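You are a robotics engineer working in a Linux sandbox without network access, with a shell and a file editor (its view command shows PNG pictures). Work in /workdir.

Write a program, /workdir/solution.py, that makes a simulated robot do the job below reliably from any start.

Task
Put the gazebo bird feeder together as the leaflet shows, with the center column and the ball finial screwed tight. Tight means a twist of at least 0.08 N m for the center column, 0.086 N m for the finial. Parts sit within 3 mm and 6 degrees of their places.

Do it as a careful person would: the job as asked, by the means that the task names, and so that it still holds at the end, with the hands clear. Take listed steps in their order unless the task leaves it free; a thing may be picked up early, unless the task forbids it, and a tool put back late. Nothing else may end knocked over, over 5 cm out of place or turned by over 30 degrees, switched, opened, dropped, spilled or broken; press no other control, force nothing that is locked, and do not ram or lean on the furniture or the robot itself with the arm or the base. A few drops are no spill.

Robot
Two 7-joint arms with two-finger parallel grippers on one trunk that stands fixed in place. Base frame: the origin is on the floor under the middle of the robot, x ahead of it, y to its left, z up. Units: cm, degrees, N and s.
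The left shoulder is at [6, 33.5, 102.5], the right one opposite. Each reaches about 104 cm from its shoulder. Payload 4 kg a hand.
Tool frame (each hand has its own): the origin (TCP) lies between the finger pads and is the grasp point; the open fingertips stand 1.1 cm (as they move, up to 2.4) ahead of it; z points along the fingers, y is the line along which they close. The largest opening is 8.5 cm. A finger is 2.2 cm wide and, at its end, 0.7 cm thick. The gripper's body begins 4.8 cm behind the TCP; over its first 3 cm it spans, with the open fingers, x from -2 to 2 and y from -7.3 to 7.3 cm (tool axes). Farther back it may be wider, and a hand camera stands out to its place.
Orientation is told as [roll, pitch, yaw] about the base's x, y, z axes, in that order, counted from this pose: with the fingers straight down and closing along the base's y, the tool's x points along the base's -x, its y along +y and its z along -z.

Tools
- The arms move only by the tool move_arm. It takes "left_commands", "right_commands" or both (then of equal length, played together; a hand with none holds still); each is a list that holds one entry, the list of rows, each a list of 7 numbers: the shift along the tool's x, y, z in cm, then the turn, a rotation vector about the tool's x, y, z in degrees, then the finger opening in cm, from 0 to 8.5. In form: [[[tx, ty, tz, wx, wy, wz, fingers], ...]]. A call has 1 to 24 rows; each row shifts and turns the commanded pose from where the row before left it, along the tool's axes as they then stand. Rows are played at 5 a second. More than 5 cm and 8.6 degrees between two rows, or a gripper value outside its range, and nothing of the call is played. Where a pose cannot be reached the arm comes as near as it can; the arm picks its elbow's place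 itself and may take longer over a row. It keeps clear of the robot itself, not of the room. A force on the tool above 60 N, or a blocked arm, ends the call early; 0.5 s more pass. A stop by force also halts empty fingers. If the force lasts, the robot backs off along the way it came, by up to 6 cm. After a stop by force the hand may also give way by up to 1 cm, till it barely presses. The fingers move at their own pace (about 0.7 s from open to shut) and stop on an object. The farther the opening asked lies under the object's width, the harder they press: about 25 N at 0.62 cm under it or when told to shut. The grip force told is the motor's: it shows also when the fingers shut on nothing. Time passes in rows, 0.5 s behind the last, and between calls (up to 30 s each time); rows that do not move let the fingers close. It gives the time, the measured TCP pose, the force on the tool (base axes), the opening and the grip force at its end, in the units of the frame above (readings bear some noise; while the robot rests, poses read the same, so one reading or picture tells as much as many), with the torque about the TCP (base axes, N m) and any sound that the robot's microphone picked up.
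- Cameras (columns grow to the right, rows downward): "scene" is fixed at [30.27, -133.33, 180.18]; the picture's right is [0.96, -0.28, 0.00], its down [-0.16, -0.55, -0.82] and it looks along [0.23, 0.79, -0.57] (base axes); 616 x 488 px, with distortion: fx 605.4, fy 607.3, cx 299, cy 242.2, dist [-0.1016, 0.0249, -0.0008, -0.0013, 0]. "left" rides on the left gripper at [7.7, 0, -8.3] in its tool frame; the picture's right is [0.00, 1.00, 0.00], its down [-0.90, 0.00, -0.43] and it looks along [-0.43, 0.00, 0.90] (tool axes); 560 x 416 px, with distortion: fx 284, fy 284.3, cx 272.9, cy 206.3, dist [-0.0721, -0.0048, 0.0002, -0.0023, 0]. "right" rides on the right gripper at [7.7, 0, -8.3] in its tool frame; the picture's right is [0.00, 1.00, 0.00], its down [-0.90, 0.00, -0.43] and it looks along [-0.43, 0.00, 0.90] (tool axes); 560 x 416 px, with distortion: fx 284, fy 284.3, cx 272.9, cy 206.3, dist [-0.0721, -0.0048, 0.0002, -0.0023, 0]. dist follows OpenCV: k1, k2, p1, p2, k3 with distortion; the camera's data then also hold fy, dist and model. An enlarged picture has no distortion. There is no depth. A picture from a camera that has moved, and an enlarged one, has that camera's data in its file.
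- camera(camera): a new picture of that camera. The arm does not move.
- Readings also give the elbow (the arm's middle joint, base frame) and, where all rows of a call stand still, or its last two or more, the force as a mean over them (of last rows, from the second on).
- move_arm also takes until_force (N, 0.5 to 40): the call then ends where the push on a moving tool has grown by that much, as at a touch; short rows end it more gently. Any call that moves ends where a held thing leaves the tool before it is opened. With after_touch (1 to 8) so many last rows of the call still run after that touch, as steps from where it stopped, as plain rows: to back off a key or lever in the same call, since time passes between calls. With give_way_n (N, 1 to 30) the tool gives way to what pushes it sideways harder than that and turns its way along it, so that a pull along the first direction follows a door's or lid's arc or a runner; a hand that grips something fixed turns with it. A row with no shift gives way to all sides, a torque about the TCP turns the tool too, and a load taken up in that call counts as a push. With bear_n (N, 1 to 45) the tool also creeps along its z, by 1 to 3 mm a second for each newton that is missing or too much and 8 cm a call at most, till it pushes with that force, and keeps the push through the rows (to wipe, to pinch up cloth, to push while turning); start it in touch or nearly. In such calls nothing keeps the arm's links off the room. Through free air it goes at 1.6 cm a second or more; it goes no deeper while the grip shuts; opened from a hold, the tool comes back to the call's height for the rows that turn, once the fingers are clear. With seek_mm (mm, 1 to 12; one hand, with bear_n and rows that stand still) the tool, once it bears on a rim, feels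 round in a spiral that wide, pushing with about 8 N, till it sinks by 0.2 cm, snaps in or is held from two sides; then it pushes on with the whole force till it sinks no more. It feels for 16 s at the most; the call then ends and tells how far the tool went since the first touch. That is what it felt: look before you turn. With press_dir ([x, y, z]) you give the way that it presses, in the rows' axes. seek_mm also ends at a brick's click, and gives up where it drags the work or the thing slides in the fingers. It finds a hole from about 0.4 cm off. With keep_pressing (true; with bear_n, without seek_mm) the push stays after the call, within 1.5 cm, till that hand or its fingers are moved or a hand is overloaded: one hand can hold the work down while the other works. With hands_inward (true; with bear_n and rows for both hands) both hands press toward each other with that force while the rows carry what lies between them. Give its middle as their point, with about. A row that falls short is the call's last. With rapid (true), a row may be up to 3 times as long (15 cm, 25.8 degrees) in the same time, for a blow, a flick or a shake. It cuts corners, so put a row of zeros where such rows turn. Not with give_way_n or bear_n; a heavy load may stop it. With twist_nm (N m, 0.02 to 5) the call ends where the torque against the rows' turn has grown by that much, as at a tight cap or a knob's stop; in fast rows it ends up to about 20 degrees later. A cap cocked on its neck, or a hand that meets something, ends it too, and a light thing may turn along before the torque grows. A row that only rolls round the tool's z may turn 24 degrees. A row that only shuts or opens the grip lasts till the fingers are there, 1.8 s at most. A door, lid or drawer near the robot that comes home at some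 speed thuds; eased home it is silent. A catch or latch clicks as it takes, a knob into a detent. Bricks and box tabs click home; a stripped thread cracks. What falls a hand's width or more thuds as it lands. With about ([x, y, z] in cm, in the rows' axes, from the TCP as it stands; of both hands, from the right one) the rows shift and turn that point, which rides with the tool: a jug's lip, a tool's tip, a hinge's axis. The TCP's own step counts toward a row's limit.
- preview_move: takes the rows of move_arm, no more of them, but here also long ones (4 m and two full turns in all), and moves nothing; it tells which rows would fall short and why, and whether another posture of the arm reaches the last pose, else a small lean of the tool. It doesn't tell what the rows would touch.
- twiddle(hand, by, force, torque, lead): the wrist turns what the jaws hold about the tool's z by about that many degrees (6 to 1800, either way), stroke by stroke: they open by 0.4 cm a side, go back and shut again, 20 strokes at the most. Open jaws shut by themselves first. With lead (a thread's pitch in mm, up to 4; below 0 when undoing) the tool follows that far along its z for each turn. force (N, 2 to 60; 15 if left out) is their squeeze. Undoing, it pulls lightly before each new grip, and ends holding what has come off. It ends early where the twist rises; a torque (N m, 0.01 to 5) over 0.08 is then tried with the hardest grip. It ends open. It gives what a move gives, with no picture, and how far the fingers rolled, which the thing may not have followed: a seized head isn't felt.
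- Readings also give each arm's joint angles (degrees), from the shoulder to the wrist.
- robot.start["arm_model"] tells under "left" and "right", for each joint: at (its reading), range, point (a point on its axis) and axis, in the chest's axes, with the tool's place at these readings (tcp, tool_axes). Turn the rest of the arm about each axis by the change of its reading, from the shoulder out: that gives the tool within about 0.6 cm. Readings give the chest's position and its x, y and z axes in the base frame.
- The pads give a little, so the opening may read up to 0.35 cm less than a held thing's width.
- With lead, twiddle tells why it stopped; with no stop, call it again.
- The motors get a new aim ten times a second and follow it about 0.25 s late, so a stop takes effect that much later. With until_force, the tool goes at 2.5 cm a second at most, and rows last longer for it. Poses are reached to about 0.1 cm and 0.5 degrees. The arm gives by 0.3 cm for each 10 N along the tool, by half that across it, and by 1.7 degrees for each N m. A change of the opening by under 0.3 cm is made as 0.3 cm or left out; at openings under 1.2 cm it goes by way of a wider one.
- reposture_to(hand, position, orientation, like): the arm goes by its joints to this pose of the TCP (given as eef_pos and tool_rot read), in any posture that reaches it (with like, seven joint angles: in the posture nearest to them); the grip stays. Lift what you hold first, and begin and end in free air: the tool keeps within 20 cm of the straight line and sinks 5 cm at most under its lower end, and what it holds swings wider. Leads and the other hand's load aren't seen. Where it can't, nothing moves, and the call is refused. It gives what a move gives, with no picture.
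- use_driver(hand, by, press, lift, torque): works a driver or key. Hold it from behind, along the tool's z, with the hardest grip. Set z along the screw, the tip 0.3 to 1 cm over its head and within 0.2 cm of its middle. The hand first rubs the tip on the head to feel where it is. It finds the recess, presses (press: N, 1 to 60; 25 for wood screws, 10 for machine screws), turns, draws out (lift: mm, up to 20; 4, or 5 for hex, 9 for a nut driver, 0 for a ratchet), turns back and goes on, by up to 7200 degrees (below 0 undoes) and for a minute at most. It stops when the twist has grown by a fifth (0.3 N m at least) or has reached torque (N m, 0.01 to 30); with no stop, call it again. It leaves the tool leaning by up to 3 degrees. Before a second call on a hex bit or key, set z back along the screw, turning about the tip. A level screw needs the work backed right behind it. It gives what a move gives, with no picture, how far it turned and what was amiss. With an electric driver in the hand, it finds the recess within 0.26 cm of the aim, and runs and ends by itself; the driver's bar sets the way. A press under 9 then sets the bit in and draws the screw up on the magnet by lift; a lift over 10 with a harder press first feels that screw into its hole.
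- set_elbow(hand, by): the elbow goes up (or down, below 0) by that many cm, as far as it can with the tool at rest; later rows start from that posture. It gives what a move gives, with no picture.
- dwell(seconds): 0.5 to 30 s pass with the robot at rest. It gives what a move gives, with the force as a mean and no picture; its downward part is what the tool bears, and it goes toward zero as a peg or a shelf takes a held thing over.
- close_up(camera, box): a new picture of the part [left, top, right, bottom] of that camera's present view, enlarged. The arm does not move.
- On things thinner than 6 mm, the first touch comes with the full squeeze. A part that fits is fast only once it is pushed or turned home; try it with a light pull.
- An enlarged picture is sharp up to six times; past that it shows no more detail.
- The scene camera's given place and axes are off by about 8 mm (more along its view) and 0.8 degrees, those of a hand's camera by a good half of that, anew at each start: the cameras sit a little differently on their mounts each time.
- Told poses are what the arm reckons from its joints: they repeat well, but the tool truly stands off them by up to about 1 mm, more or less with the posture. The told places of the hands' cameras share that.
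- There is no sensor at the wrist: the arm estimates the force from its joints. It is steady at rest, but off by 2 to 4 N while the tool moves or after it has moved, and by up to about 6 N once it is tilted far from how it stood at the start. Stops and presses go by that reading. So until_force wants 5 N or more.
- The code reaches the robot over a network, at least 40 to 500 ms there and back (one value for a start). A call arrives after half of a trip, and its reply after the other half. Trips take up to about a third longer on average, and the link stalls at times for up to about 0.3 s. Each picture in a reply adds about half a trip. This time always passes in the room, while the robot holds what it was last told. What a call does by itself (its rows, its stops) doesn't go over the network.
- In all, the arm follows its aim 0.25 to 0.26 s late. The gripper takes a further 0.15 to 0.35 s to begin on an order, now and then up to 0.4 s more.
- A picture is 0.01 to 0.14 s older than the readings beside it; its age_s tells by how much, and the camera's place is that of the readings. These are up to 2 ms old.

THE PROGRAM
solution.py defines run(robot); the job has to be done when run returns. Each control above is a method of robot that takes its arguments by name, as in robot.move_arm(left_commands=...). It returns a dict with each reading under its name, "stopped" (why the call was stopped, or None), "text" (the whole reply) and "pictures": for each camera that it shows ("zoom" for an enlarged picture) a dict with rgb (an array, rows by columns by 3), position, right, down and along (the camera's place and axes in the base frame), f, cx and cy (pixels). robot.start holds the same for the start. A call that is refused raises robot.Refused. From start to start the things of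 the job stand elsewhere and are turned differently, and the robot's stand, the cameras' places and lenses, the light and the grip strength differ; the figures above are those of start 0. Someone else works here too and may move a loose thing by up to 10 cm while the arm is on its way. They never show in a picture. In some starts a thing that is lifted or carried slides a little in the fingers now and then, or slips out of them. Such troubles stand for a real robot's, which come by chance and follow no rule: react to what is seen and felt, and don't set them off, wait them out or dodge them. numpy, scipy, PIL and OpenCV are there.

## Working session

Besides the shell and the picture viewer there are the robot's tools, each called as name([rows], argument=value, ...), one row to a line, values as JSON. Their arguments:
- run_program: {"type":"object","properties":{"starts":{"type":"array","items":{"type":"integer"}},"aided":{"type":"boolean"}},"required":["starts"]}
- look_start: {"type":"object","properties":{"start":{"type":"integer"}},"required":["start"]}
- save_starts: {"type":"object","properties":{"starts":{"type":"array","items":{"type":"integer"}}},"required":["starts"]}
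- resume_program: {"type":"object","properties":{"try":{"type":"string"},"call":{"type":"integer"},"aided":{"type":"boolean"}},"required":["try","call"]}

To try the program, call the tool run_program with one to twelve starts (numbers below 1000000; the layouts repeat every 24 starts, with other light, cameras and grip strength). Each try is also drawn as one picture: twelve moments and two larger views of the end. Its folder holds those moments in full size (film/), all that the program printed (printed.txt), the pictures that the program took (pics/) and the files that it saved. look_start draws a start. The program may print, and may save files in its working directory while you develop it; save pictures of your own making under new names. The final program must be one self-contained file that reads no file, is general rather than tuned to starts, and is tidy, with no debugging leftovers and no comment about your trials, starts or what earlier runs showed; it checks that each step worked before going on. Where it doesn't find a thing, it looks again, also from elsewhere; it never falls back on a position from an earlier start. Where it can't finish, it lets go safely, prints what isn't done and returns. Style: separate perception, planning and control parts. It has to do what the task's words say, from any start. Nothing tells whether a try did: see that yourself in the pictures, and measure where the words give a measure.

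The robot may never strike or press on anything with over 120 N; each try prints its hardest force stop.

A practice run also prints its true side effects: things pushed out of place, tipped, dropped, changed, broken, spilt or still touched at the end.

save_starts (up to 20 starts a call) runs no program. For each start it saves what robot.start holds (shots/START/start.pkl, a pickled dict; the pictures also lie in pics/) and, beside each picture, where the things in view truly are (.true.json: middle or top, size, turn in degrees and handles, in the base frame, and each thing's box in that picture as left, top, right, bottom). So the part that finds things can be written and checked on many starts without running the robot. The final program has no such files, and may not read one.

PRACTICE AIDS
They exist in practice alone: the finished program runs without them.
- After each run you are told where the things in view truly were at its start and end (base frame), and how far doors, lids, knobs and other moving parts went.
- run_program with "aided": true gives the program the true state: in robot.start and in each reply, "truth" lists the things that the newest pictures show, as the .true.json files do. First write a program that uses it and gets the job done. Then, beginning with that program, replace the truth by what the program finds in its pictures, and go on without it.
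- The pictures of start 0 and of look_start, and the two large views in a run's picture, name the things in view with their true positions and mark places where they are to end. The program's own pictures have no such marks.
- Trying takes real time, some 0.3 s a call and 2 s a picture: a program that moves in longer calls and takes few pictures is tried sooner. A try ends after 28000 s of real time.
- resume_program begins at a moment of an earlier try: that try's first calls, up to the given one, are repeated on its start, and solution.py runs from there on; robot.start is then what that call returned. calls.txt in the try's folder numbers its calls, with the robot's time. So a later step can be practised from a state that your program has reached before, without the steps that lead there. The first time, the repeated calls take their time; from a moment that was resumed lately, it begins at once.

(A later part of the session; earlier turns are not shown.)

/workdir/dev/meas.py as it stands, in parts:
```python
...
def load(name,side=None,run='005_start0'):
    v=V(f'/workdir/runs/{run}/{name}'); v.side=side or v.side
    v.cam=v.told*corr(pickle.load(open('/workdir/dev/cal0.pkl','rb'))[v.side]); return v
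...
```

View /workdir/m1.png

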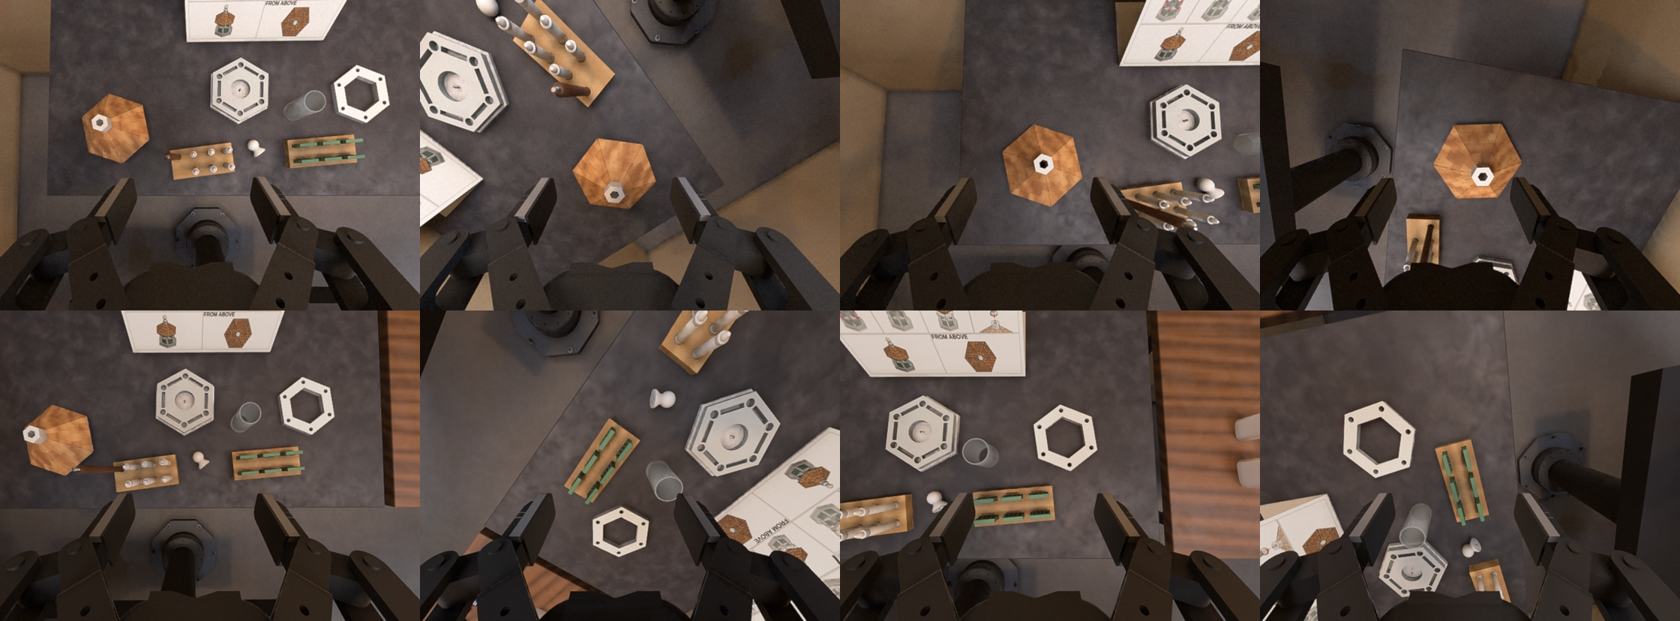

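```bash
cd /workdir && ls -la . src tests dev runs && cat src/00_head.py && cat tests/mini.py
```

```text
.:
total 5640
drwxr-xr-x  9 agent agent    4096 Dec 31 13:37 .
drwxr-xr-x 22 root  root     4096 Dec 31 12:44 ..
drwxr-xr-x  2 agent agent    4096 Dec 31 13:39 dev
-rw-r--r--  1 agent agent    2755 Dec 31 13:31 kin0.py
-rw-r--r--  1 agent agent    2235 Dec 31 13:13 lib0.py
-rw-r--r--  1 agent agent 1364628 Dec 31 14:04 m1.png
-rw-r--r--  1 agent agent 2564312 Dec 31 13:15 m2.png
-rw-r--r--  1 agent agent 1765518 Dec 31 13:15 m3.png
-rw-r--r--  1 agent agent     461 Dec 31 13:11 mont.py
drwxr-xr-x  2 agent agent    4096 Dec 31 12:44 pics
-rw-r--r--  1 agent agent     467 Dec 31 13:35 pk.py
drwxr-xr-x 12 agent agent    4096 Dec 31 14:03 runs
drwxr-xr-x 14 agent agent    4096 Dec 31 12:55 shots
-rw-r--r--  1 agent agent    7276 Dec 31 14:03 solution.py
drwxr-xr-x  2 agent agent    4096 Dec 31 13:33 src
drwxr-xr-x  3 agent agent    4096 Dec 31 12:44 start0
drwxr-xr-x  2 agent agent    4096 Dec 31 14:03 tests
-rw-r--r--  1 agent agent     932 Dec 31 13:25 tr.py

dev:
total 36
drwxr-xr-x 2 agent agent 4096 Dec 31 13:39 .
drwxr-xr-x 9 agent agent 4096 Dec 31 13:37 ..
-rw-r--r-- 1 agent agent  293 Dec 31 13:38 cal0.pkl
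-rw-r--r-- 1 agent agent 1833 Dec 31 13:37 m_base.py
-rw-r--r-- 1 agent agent  678 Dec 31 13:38 m_base2.py
-rw-r--r-- 1 agent agent 2466 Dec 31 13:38 m_parts.py
-rw-r--r-- 1 agent agent 3246 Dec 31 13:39 m_parts2.py
-rw-r--r-- 1 agent agent 4666 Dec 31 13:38 meas.py

runs:
total 48
drwxr-xr-x 12 agent agent 4096 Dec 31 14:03 .
drwxr-xr-x  9 agent agent 4096 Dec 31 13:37 ..
drwxr-xr-x  4 agent agent 4096 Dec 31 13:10 002_start0
drwxr-xr-x  4 agent agent 4096 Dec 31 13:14 003_start0
drwxr-xr-x  4 agent agent 4096 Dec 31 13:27 004_start0
drwxr-xr-x  4 agent agent 4096 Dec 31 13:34 005_start0
drwxr-xr-x  4 agent agent 4096 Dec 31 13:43 006_start0
drwxr-xr-x  4 agent agent 4096 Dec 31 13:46 007_start0
drwxr-xr-x  4 agent agent 4096 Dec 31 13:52 008_start0
drwxr-xr-x  4 agent agent 4096 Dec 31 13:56 009_start0
drwxr-xr-x  4 agent agent 4096 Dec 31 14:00 010_start0
drwxr-xr-x  4 agent agent 4096 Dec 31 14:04 011_start9

src:
total 12
drwxr-xr-x 2 agent agent 4096 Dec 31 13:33 .
drwxr-xr-x 9 agent agent 4096 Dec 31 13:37 ..
-rw-r--r-- 1 agent agent 3061 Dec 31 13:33 00_head.py

tests:
total 40
drwxr-xr-x 2 agent agent 4096 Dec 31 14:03 .
drwxr-xr-x 9 agent agent 4096 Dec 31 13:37 ..
-rw-r--r-- 1 agent agent 3261 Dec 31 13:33 mini.py
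-rw-r--r-- 1 agent agent 2641 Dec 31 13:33 t1.py
-rw-r--r-- 1 agent agent 1259 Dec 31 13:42 t2.py
-rw-r--r-- 1 agent agent  484 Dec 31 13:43 t3.py
-rw-r--r-- 1 agent agent  979 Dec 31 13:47 t4.py
-rw-r--r-- 1 agent agent  957 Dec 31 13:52 t5.py
-rw-r--r-- 1 agent agent 1940 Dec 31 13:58 t6.py
-rw-r--r-- 1 agent agent  954 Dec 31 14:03 t7.py
"""Assembles the gazebo bird feeder: column, seed tube, railings, posts, eave ring, roof, finial.

The file has five parts: geometry and the parts' shapes, perception, planning, control, and the job.
Lengths are in cm, angles in degrees, forces in N, all in the robot's base frame unless told otherwise.
"""
import itertools

import cv2
import numpy as np
from scipy import ndimage
from scipy.spatial.transform import Rotation

# ======================================================================================================
# Geometry
# ======================================================================================================

UP = np.array([0.0, 0.0, 1.0])
FINGERS_DOWN = np.diag([1.0, -1.0, -1.0])
READING_ZERO = np.diag([-1.0, 1.0, -1.0])


def unit(v):
    v = np.asarray(v, float)
    return v / np.maximum(np.linalg.norm(v, axis=-1, keepdims=True), 1e-12)


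def heading(degrees):
    """Level unit vector(s) at that angle from the x axis."""
    a = np.radians(degrees)
    return np.stack([np.cos(a), np.sin(a), np.zeros_like(a)], -1)


def bearing(v):
    return float(np.degrees(np.arctan2(v[1], v[0])))


def wrap(angle, period=360.0):
    return (angle + period / 2) % period - period / 2


def turn(rotvec):
    """Rotation matrix of a rotation vector given in degrees."""
    return cv2.Rodrigues(np.radians(np.asarray(rotvec, float)))[0]


def turn_of(matrix):
    return Rotation.from_matrix(matrix).as_rotvec(degrees=True)


class Frame:
    """A rigid placement: origin p, and axes as the columns of R."""

    def __init__(self, p=(0, 0, 0), R=None):
        self.p = np.array(p, float)
        self.R = np.eye(3) if R is None else np.array(R, float)

    @staticmethod
    def upright(x, y, z, yaw=0.0):
        return Frame((x, y, z), turn(UP * yaw))

    def __mul__(self, other):
        return Frame(self.p + self.R @ other.p, self.R @ other.R)

    def inverse(self):
        return Frame(-self.R.T @ self.p, self.R.T)

    def out(self, points):
        return np.asarray(points, float) @ self.R.T + self.p

    def into(self, points):
        return (np.asarray(points, float) - self.p) @ self.R

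    def shifted(self, shift):
        return Frame(self.p + shift, self.R)

    def turned(self, rotvec, about):
        R = turn(rotvec)
        return Frame(about + R @ (self.p - about), R @ self.R)

    @property
    def yaw(self):
        return bearing(self.R[:, 0])

    @property
    def lean(self):
        return float(np.degrees(np.arccos(np.clip(self.R[2, 2], -1, 1))))


def tool_frame(p, azimuth, tilt=0.0, roll=0.0):
    """Tool placement with the camera on the azimuth's side and the fingers tilted toward that side."""
    return Frame(p, turn(UP * azimuth) @ turn((roll, 0, 0)) @ turn((0, -tilt, 0)) @ FINGERS_DOWN)


def tool_angles(frame, near):
    """Azimuth (within half a turn of near), tilt and roll of a tool placement."""
    azimuth, roll, pitch = Rotation.from_matrix(frame.R @ FINGERS_DOWN).as_euler("ZXY", degrees=True)
    return np.array([near + wrap(azimuth - near), -pitch, roll])
import pickle, time
LOG=open('log.txt','w')
def log(*a):
    print(*a,file=LOG); LOG.flush()
np.set_printoptions(precision=2,suppress=True,linewidth=200)
class Mini:
    def __init__(s,robot,side):
        s.robot,s.side=robot,side; s.r=robot.start; s.aim=s.tool; s.g=min(8.5,robot.start[side+'_grip_width'])
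        s.sh=np.array([6,33 if side=='left' else -33,102.5]); s.n=0
    @property
    def tool(s):
        return Frame(s.r[s.side+'_eef_pos'],Rotation.from_euler('xyz',s.r[s.side+'_tool_rot'],degrees=True).as_matrix()@READING_ZERO)
    def show(s,tag=''):
        r,n=s.r,s.side
        extra={k:v for k,v in r.items() if not k.startswith(('left_','right_','chest','left j','right j')) and k not in('text','truth','pictures','time','stopped')}
        log(tag,n[0],s.tool.p,tool_angles(s.tool,0).round(1),'err',(s.tool.p-s.aim.p),'F',r[n+'_contact_force'],'T',r[n+'_wrist_torque'],'g',r[n+'_grip_width'],r[n+'_grip_force'],'q',np.round(r[n+'_joint angles']).astype(int),r['stopped'],r['time'],extra or '')
    def play(s,frames,g=None,tag='',**kw):
        if g is not None: s.g=g
        for i in range(0,len(frames),24):
            rows=[]
            for f in frames[i:i+24]:
                d=s.aim.inverse()*f; rows.append([float(x) for x in (*d.p,*turn_of(d.R),s.g)]); s.aim=f
            s.r=s.robot.move_arm(**{s.side+'_commands':[rows]},**kw)
            s.show(tag)
            if s.r['stopped'] or np.linalg.norm(s.tool.p-s.aim.p)>1.0 or 'bear_n' in kw:
                s.aim=s.tool; break
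        return s.r
    def go(s,f=None,g=None,step=4.5,ang=8.0,tag='',**kw):
        f=f or s.aim
        a=tool_angles(s.aim,bearing(s.aim.p-s.sh)); b=tool_angles(f,bearing(f.p-s.sh))
        n=int(max(1,np.ceil(np.linalg.norm(f.p-s.aim.p)/step),np.ceil(np.linalg.norm(a-b)/ang)))
        return s.play([tool_frame(s.aim.p+(f.p-s.aim.p)*t,*(a+(b-a)*t)) for t in np.arange(1,n+1)/n],g,tag,**kw)
    def by(s,d,**kw): return s.go(s.aim.shifted(d),**kw)
    def dwell(s,t=0.6,tag='dwell'):
        s.r=s.robot.dwell(seconds=t); s.show(tag)
    def snap(s,name,P=None,half=None):
        if P is None: r=s.robot.camera(camera=s.side); pic=r['pictures'][s.side]
        else:
            cam=s.tool*Frame((7.7,0,-8.3),np.array([[0,1,0],[-.903,0,-.43],[-.43,0,.903]]).T)
            c=cam.into(P); u,v=c[:2]/c[2]*284*(1-.072*(c[0]**2+c[1]**2)/c[2]**2)+[272.9,206.3]; h=max(half*284/c[2],34.7)
            box=[max(0,u-h*1.346),max(0,v-h),min(560,u+h*1.346),min(416,v+h)]
            r=s.robot.close_up(camera=s.side,box=[int(round(b)) for b in box]); pic=r['pictures']['zoom']
        pic=dict(pic,side=s.side,tool=(s.tool.p,s.tool.R),grip=s.r[s.side+'_grip_width'],truth=r.get('truth'),keys=list(r.keys()))
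        s.n+=1; pickle.dump(pic,open(f'{name}_{s.side[0]}{s.n:02d}.pkl','wb')); return pic
    def look(s,P,dist,azimuth,pitch):
        """camera looks along azimuth (horizontal dir), pitch from the vertical; camera under the hand if flip"""
        f=tool_frame((0,0,0),azimuth,pitch+25.45)
        return Frame(np.array(P)-f.R@(np.array([7.7,0,-8.3])+dist*np.array([-.43,0,.903])),f.R)
def things(r,name): return [t for t in r['truth'] if name in t['name']]
def brief(r,name): return [(t['centre'],t['yaw'],t['tilt']) for t in things(r,name)]
```

```bash
cd /workdir && cat kin0.py dev/meas.py tr.py mont.py pk.py tests/t7.py
```

```text
import pickle, numpy as np
from lib0 import *
s=pickle.load(open('shots/0/start.pkl','rb'))
def rod(a,t):
    K=np.array([[0,-a[2],a[1]],[a[2],0,-a[0]],[-a[1],a[0],0]]); return np.eye(3)+np.sin(t)*K+(1-np.cos(t))*K@K
def fk(side,q):
    m=s['arm_model'][side]; R=np.eye(3); t=np.array(s['chest position'],float); P=[];A=[]
    for i in range(7):
        p=np.array(m['point'][i]); a=np.array(m['axis'][i]); a/=np.linalg.norm(a)
        P.append(R@p+t); A.append(R@a)
        Ri=rod(a,np.radians(q[i]-m['at'][i])); t=t+R@(p-Ri@p); R=R@Ri
    return R@np.array(m['tcp'])+t, R@np.array(m['tool_axes']).T, np.array(P), np.array(A)
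def follow(side,q,p1,R1,W=np.ones(7),k=0,home=None,n=40):
    p0,Ra,_,_=fk(side,q); q=np.array(q,float); rv=Rot.from_matrix(R1@Ra.T).as_rotvec()
    for i in range(1,n+1):
        pt=p0+(p1-p0)*i/n; Rt=Rot.from_rotvec(rv*i/n).as_matrix()@Ra
        for it in range(4):
            p,R,P,A=fk(side,q); J=np.vstack([np.cross(A,p-P).T/100,A.T]); e=np.r_[(pt-p)/100,Rot.from_matrix(Rt@R.T).as_rotvec()]
            Jp=W[:,None]*J.T@np.linalg.inv(J*W@J.T+1e-5*np.eye(6))
            q+=np.degrees(Jp@e)
            if k: q+=k*(np.eye(7)-Jp@J)@(home-q)
    return q
if __name__=='__main__':
    np.set_printoptions(precision=2,suppress=True)
    for side in ['left','right']:
        p,R,P,A=fk(side,np.zeros(7)); print(p,R,P,A,sep='\n')
    seq=[('right',[-20.3, 19.1, -57.7, 88.3, 16.2, 81.5, 141.5],[69.96, -3.0, 112.01],[-0.2, -19.6, -0.2],[24.1, 52.8, -39.8, 16.8, 45.5, 97.6, 147.2]),
    ('right',None,[76.02, -3.08, 108.05],[0.1, -35.0, -0.1],[14.9, 49.0, -44.9, 45.2, 57.9, 70.4, 131.4]),
    ('right',None,[65.91, -1.07, 99.97],[0.2, -0.2, 0.0],[27.9, 67.6, -46.4, 1.1, 46.0, 111.4, 151.3]),
    ('right',None,[54.04, -1.08, 90.08],[0.1, -0.2, -0.1],[9.8, 53.7, -53.8, 68.8, 42.0, 76.6, 119.5]),
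    ('left',[-1.5, 14.3, -30.9, 89.1, 7.4, 78.7, 149.9],[42.0, 34.98, 110.01],[-0.1, -0.1, 0.0],[-41.3, 10.3, -45.7, 88.5, 7.3, 84.3, 175.4]),
    ('left',None,[54.98, 27.91, 104.91],[0.0, 0.1, 0.0],[-18.0, 31.4, -42.6, 71.7, 20.7, 84.7, 157.8]),
    ('right',[17.0, 62.8, -39.8, 40.6, 42.1, 76.6, 136.8],[58.49, -1.34, 90.74],[0.0, -30.3, 0.1],[27.7, 36.7, -20.2, 93.1, 53.6, 40.4, 99.5]),
    ('right',None,[52.44, -1.03, 84.75],[0.1, -0.2, 0.2],[16.4, 50.1, -35.3, 76.3, 30.1, 62.7, 124.6]),
    ('right',None,[42.48, -1.08, 82.74],[0.1, -40.1, 0.0],[58.5, 37.4, -5.4, 123.1, 92.9, 38.0, 31.7]),
    ('left',[-1.5, 14.3, -30.9, 89.1, 7.4, 78.7, 149.9],[41.98, 30.07, 110.01],[-0.1, 0.0, 0.0],[-17.3, 8.0, -25.4, 88.8, 3.3, 84.0, 171.8])]
    for side,q0,p,rpy,q1 in seq:
        if q0 is None: q0=ql
        ql=q1
        pp,R,_,_=fk(side,q1)
        print('fk err',pp-p,'pred-obs',follow(side,q0,np.array(p),rpy2R(rpy))-q1)
import sys,pickle,glob
exec(open('/workdir/src/00_head.py').read())
from scipy.optimize import least_squares
from PIL import Image
np.set_printoptions(precision=3,suppress=True,linewidth=200)
class V:
    def __init__(s,fn):
        if fn.endswith('.png'):
            import json; p=json.load(open(fn[:-4]+'.json')); p['rgb']=np.array(Image.open(fn).convert('RGB')); p['side']=None
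        else: p=pickle.load(open(fn,'rb'))
        s.pic=p; s.rgb=p['rgb']; s.side=p['side']
        R=np.array([p['right'],p['down'],p['along']]).T; u,_,vt=np.linalg.svd(R); s.told=Frame(p['position'],u@vt); s.cam=s.told
        s.f=p['f']; s.c=np.array([p['cx'],p['cy']]); s.sm=cv2.GaussianBlur(s.rgb.astype(np.float32),(0,0),0.8)
    def proj(s,P,cam=None):
        c=(cam or s.cam).into(P); return c[...,:2]/c[...,2:]*s.f+s.c
    def ray(s,uv):
        uv=np.array(uv,float); return unit(np.concatenate([(uv-s.c)/s.f,np.ones(uv.shape[:-1]+(1,))],-1))@s.cam.R.T
    def onz(s,uv,z):
        d=s.ray(uv); return s.cam.p+d*((z-s.cam.p[2])/d[...,2:])
    def match(s,P,T,L,cam=None):
        uv=s.proj(P,cam); t=unit(s.proj(P+.01*T,cam)-uv); n=np.stack([-t[:,1],t[:,0]],1)
        k=np.arange(-L-1,L+1.1,.5)
        prof=0
        for a in (-1.5,0,1.5):
            g=(uv[:,None]+n[:,None]*k[None,:,None]+a*t[:,None]).astype(np.float32)
            prof=prof+cv2.remap(s.sm,g[...,0],g[...,1],cv2.INTER_CUBIC,borderMode=cv2.BORDER_REPLICATE)/3
        d=np.linalg.norm(prof[:,2:]-prof[:,:-2],axis=-1); k=k[1:-1]
        pk=(d[:,1:-1]>=d[:,:-2])&(d[:,1:-1]>=d[:,2:]); sc=pk*np.minimum(d[:,1:-1],25)*np.exp(-(k[1:-1]/L)**2)
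        j=sc.argmax(1)+1; i=np.arange(len(j)); a,b,c=d[i,j-1],d[i,j],d[i,j+1]
        off=k[j]+.25*(a-c)/np.minimum(a-2*b+c,-1e-6)
        ok=(sc.max(1)>4)&(uv>3).all(1)&(uv[:,0]<s.rgb.shape[1]-4)&(uv[:,1]<s.rgb.shape[0]-4)
        return uv+n*off[:,None],n,ok
def circ(c,r,n=32):
    a=np.arange(n)*360/n; return np.array(c)+r*heading(a),heading(a+90)
def seg(a,b,n=12):
    a,b=np.array(a,float),np.array(b,float); t=(np.arange(n)+1)/(n+1); return a+(b-a)*t[:,None],np.tile(unit(b-a),(n,1))
def poly(pts,n=12): return cat([seg(pts[i],pts[(i+1)%len(pts)],n) for i in range(len(pts))])
def cat(l): return np.concatenate([x[0] for x in l]),np.concatenate([x[1] for x in l])
def hexa(r,z): return r*heading(np.arange(6)*60.)+UP*z
def corr(x): return Frame(x[:3],turn(x[3:6]))
def fit(views,model,x0,Ls=(14,8,4,3,2,2),prior=None):
    """model(x,i,view)->(P,T,cam)"""
    x=np.array(x0,float)
    for L in Ls:
        M=[]
        for i,v in enumerate(views):
            P,T,cam=model(x,i,v); M.append(v.match(P,T,L,cam))
        def res(x):
            o=[]
            for i,v in enumerate(views):
                P,T,cam=model(x,i,v); m,n,ok=M[i]; r=((v.proj(P,cam)-m)*n).sum(1)[ok]; s=L/5
                o.append(np.sign(r)*s*np.sqrt(np.log1p((r/s)**2)))
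            if prior: o.append(prior(x))
            return np.concatenate(o)
        r=least_squares(res,x,max_nfev=15); x=r.x
    print('median res',np.median(np.abs(r.fun)),len(r.fun))
    return x
def draw(views,model,x,out='/workdir/m1.png',cols=3,scale=1):
    ims=[]
    for i,v in enumerate(views):
        P,T,cam=model(x,i,v); im=cv2.resize(v.rgb,None,fx=scale,fy=scale,interpolation=cv2.INTER_CUBIC)
        for u in (v.proj(P,cam)+.5)*scale-.5: cv2.circle(im,(int(u[0]*16),int(u[1]*16)),12,(255,0,0),-1,cv2.LINE_AA,4)
        ims.append(Image.fromarray(im))
    W=max(m.width for m in ims);H=max(m.height for m in ims)
    o=Image.new('RGB',(W*cols,H*((len(ims)+cols-1)//cols)))
    for i,m in enumerate(ims): o.paste(m,((i%cols)*W,(i//cols)*H))
    o.save(out)
def load(name,side=None,run='005_start0'):
    v=V(f'/workdir/runs/{run}/{name}'); v.side=side or v.side
    v.cam=v.told*corr(pickle.load(open('/workdir/dev/cal0.pkl','rb'))[v.side]); return v
def onaxis(v,uv,xy):
    """height where the ray passes the vertical line, and lateral distance"""
    d=v.ray(uv); o=np.array(xy)-v.cam.p[:2]; t=(d[...,:2]@o)/(d[...,:2]**2).sum(-1); P=v.cam.p+d*t[...,None]
    return np.stack([P[...,2],np.linalg.norm(P[...,:2]-xy,axis=-1)],-1)
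def sil(prof,eye,n=8):
    l=[]
    D=np.hypot(eye[0],eye[1]); a=bearing(eye)
    for (r0,z0),(r1,z1) in prof:
        k=(r1-r0)/(z1-z0); c=(r0+k*(eye[2]-z0))/D
        b=np.degrees(np.arccos(np.clip(c,-1,1)))
        for s in(-1,1): h=heading(a+s*b); l.append(seg(r0*h+UP*z0,r1*h+UP*z1,n))
    return cat(l)
def ball(c,r,eye,n=48):
    d=eye-c; D=np.linalg.norm(d); w=d/D; u=unit(np.cross(w,[0,0,1.])); v=np.cross(w,u); a=np.radians(np.arange(n)*360/n)[:,None]
    return c+w*r*r/D+r*np.sqrt(1-r*r/D/D)*(u*np.cos(a)+v*np.sin(a)), -u*np.sin(a)+v*np.cos(a)
import json, pickle, numpy as np
def truth(i):
    seen={}
    for c in ['scene','left','right']:
        d=json.load(open(f'shots/{i}/pics/000_{c}.true.json'))
        for t in d['things']:
            seen[(t['name'],tuple(t.get('centre',t.get('top'))))]=t
    return list(seen.values())
if __name__=='__main__':
  for i in range(12):
    T=truth(i); s=pickle.load(open(f'shots/{i}/start.pkl','rb'))
    o=[]
    for n in sorted(set(t['name'] for t in T)):
        tt=[t for t in T if t['name']==n]
        c=np.mean([t['centre'] for t in tt],0).round(1)
        o.append(f"{n.split()[-1]}{len(tt)} {c[0]},{c[1]} z{tt[0]['foot_top_z']} y{tt[0]['yaw']:.0f}")
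    print(i,' | '.join(o)); print('     ',s['left_eef_pos'],s['right_eef_pos'],s['chest position'],s['pictures']['left']['f'],s['pictures']['left']['rgb'].shape,s['pictures']['scene']['position'], set(tuple(t['size']) for t in T)==set(tuple(t['size']) for t in truth(0)))
import sys
from PIL import Image
out=sys.argv[1]; cols=int(sys.argv[2]); scale=float(sys.argv[3]); rot=int(sys.argv[4])
ims=[Image.open(f).convert('RGB') for f in sys.argv[5:]]
ims=[m.rotate(rot).resize((int(m.width*scale),int(m.height*scale)),Image.LANCZOS) for m in ims]
W=max(m.width for m in ims);H=max(m.height for m in ims)
o=Image.new('RGB',(W*cols,H*((len(ims)+cols-1)//cols)))
for i,m in enumerate(ims): o.paste(m,((i%cols)*W,(i//cols)*H))
o.save(out)
import sys,pickle
from PIL import Image
out=sys.argv[1]; cols=int(sys.argv[2]); scale=float(sys.argv[3])
ims=[Image.fromarray(pickle.load(open(f,'rb'))['rgb']) for f in sys.argv[4:]]
ims=[m.resize((int(m.width*scale),int(m.height*scale)),Image.LANCZOS) for m in ims]
W=max(m.width for m in ims);H=max(m.height for m in ims)
o=Image.new('RGB',(W*cols,H*((len(ims)+cols-1)//cols)))
for i,m in enumerate(ims): o.paste(m,((i%cols)*W,(i//cols)*H))
o.save(out); print(W,H)
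def run(robot):
    L,R=Mini(robot,'left'),Mini(robot,'right')
    pics=[]
    for A,s in ((L,1),(R,-1)):
        A.go(tool_frame((*A.aim.p[:2],110),180+s*8,0)) if 0 else None
    for A,s in ((L,1),(R,-1)):
        j7=A.r[A.side+'_joint angles'][6]
        a=tool_angles(A.aim,bearing(A.aim.p-A.sh)-s*j7); b=np.array([0.,25,0]); p0=A.aim.p; p1=np.array([56,s*38,112]); n=24
        A.play([tool_frame(p0+(p1-p0)*t,*(a+(b-a)*t)) for t in np.arange(1,n+1)/n])
    for A,s in ((L,1),(R,-1)):
        for p,az,tilt in [((57,8,113),0,27),((60,22,103),-130,5),((66,34,106),0,30),((62,38,103),100,10)]:
            A.go(tool_frame(np.array(p)*[1,s,1],az*s,tilt))
            r=robot.close_up(camera=A.side,box=[0,0,560,416]); log(r['text'][:30])
            pics.append(dict(r['pictures']['zoom'],side=A.side,reading={k:v for k,v in A.r.items() if k!='pictures'},truth=r.get('truth')))
    pickle.dump(dict(pics=pics,start=robot.start),open('survey.pkl','wb'))
```

View /workdir/start0/pics/000_scene.png

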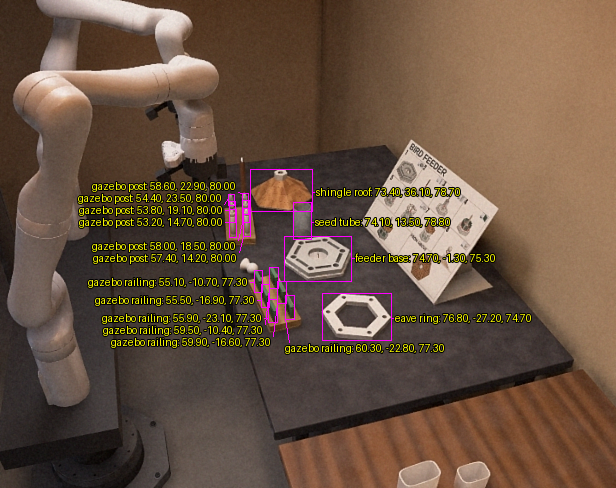

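```bash
cd /workdir && python3 -c "
import pickle
from PIL import Image
d=pickle.load(open('runs/011_start9/survey.pkl','rb'))
ims=[Image.fromarray(p['rgb']) for p in d['pics']]
o=Image.new('RGB',(560*3,416*3))
for i,m in enumerate(ims): o.paste(m,((i%3)*560,(i//3)*416))
o.paste(Image.fromarray(d['start']['pictures']['scene']['rgb']).resize((525,416)),(1120,832))
o.save('m1.png')
print({k:v for k,v in d['pics'][0].items() if k not in('rgb','reading','truth')})
print(d['start']['arm_model'])
print({k:v for k,v in d['start']['pictures']['left'].items() if k!='rgb'})
"; cat lib0.py | head -40
```

```text
{'position': array([ 60.1 ,   7.76, 123.85]), 'right': array([ 0.0013, -1.    , -0.0074]), 'down': array([-0.9997, -0.0012, -0.0253]), 'along': array([ 0.0253,  0.0075, -0.9996]), 'f': 217.2, 'cx': 260.2, 'cy': 204.3, 'age_s': 0.04, 'side': 'left'}
{'left': {'at': [2.55, 19.38, -35.74, 80.09, 11.28, 84.08, 142.23], 'range': [[-175.0, 175.0], [-126.0, 126.0], [-175.0, 175.0], [2.0, 145.0], [-175.0, 175.0], [-117.0, 117.0], [-175.0, 175.0]], 'point': [[6.0, 33.0, -12.84], [6.02, 33.54, 0.0], [13.03, 33.86, 19.85], [19.62, 33.05, 39.82], [35.61, 19.82, 37.79], [43.92, 13.34, 36.7], [43.92, 13.33, 19.96]], 'axis': [[0.0, 0.0, -1.0], [0.0444, 0.999, 0.0], [0.3315, -0.0147, 0.9434], [0.5865, 0.7864, -0.1938], [0.7851, -0.6108, -0.1029], [0.6141, 0.7892, 0.0007], [0.0006, 0.0005, -1.0]], 'slides': [False, False, False, False, False, False, False], 'tcp': [43.93, 13.34, 5.75], 'tool_axes': [[-1.0, 0.0021, -0.0006], [0.0021, 1.0, 0.0005], [0.0006, 0.0005, -1.0]]}, 'right': {'at': [-36.82, 19.7, -74.61, 89.74, 19.06, 85.04, 141.45], 'range': [[-175.0, 175.0], [-126.0, 126.0], [-175.0, 175.0], [2.0, 145.0], [-175.0, 175.0], [-117.0, 117.0], [-175.0, 175.0]], 'point': [[6.0, -33.0, -12.84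], [5.68, -33.43, 0.0], [10.97, -38.19, 19.81], [16.29, -41.96, 39.82], [32.17, -28.53, 38.25], [40.41, -21.94, 37.35], [40.42, -21.92, 20.61]], 'axis': [[0.0, 0.0, 1.0], [0.5993, 0.8005, 0.0], [-0.2698, 0.202, -0.9415], [-0.5675, 0.7565, 0.325], [-0.7791, -0.6211, 0.0851], [-0.6234, 0.7819, -0.0004], [-0.0014, -0.0005, 1.0]], 'slides': [False, False, False, False, False, False, False], 'tcp': [40.44, -21.91, 6.4], 'tool_axes': [[-1.0, -0.0002, -0.0014], [-0.0002, 1.0, 0.0005], [0.0014, 0.0005, -1.0]]}}
{'position': array([ 36.27,  13.33, 116.45]), 'right': array([0.0019, 1.    , 0.002 ]), 'down': array([ 0.9027, -0.0026,  0.4302]), 'along': array([ 0.4302,  0.001 , -0.9027]), 'f': 284.0, 'cx': 272.9, 'cy': 206.3, 'fy': 284.3, 'dist': array([-0.0721, -0.0048,  0.0002, -0.0023,  0.    ]), 'model': 'radial', 'age_s': 0.041}
import numpy as np, cv2, pickle
from scipy.spatial.transform import Rotation as Rot, Slerp
R0 = np.diag([-1.0, 1.0, -1.0])
def rpy2R(rpy): return Rot.from_euler('xyz', rpy, degrees=True).as_matrix() @ R0
def R2rpy(R): return Rot.from_matrix(R @ R0.T).as_euler('xyz', degrees=True)
class Arm:
    def __init__(s, robot, name, st):
        s.robot, s.name, s.st = robot, name, st
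        s.p = np.array(robot.start[name+'_eef_pos'], float); s.R = rpy2R(robot.start[name+'_tool_rot']); s.g = 8.5
    def rows(s, p, R, g, step=4.5, ang=8.0):
        rv = Rot.from_matrix(s.R.T @ R).as_rotvec(degrees=True)
        n = int(max(1, np.ceil(np.linalg.norm(p - s.p)/step), np.ceil(np.linalg.norm(rv)/ang)))
        out=[]; Rc=s.R
        for i in range(n):
            out.append(list(Rc.T @ (p - s.p)/n)+list(rv/n)+[g]); Rc = Rc @ Rot.from_rotvec(rv/n, degrees=True).as_matrix()
        return [[float(x) for x in r] for r in out]
    def go(s, p=None, rpy=None, g=None, **kw):
        p = s.p if p is None else np.array(p, float); R = s.R if rpy is None else rpy2R(rpy); g = s.g if g is None else g
        rows = s.rows(p,R,g)
        for i in range(0,len(rows),24):
            r = s.robot.move_arm(**{s.name+'_commands':[rows[i:i+24]]}, **kw)
        s.p,s.R,s.g=p,R,g
        print(s.name,'->',p,rpy,'got',r[s.name+'_eef_pos'],r[s.name+'_tool_rot'],r['stopped'], r[s.name+'_joint angles'])
        return r
def proj(pic, P):
    d = np.atleast_2d(P) - pic['position']
    z = d @ pic['along']; x = d @ pic['right']/z; y = d @ pic['down']/z
    if 'dist' in pic:
        k1,k2,p1,p2,k3 = pic['dist']; r2=x*x+y*y; k=1+k1*r2+k2*r2*r2+k3*r2**3
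        x,y = x*k+2*p1*x*y+p2*(r2+2*x*x), y*k+p1*(r2+2*y*y)+2*p2*x*y
    return np.stack([pic['f']*x+pic['cx'], pic.get('fy',pic['f'])*y+pic['cy']],-1)
def zoom(robot, cam, pic, P, half):
    u,v = proj(pic,np.array(P,float))[0]
    h = half*pic['f']/((np.array(P)-pic['position'])@pic['along'])
    box=[max(0,u-h*1.35),max(0,v-h),min(pic['rgb'].shape[1],u+h*1.35),min(pic['rgb'].shape[0],v+h)]
    try:
        r=robot.close_up(camera=cam,box=[int(round(b)) for b in box]); print('zoom',P,r['text'][:20])
        return r['pictures']['zoom']
    except robot.Refused as e: print('refused',e,box)
```

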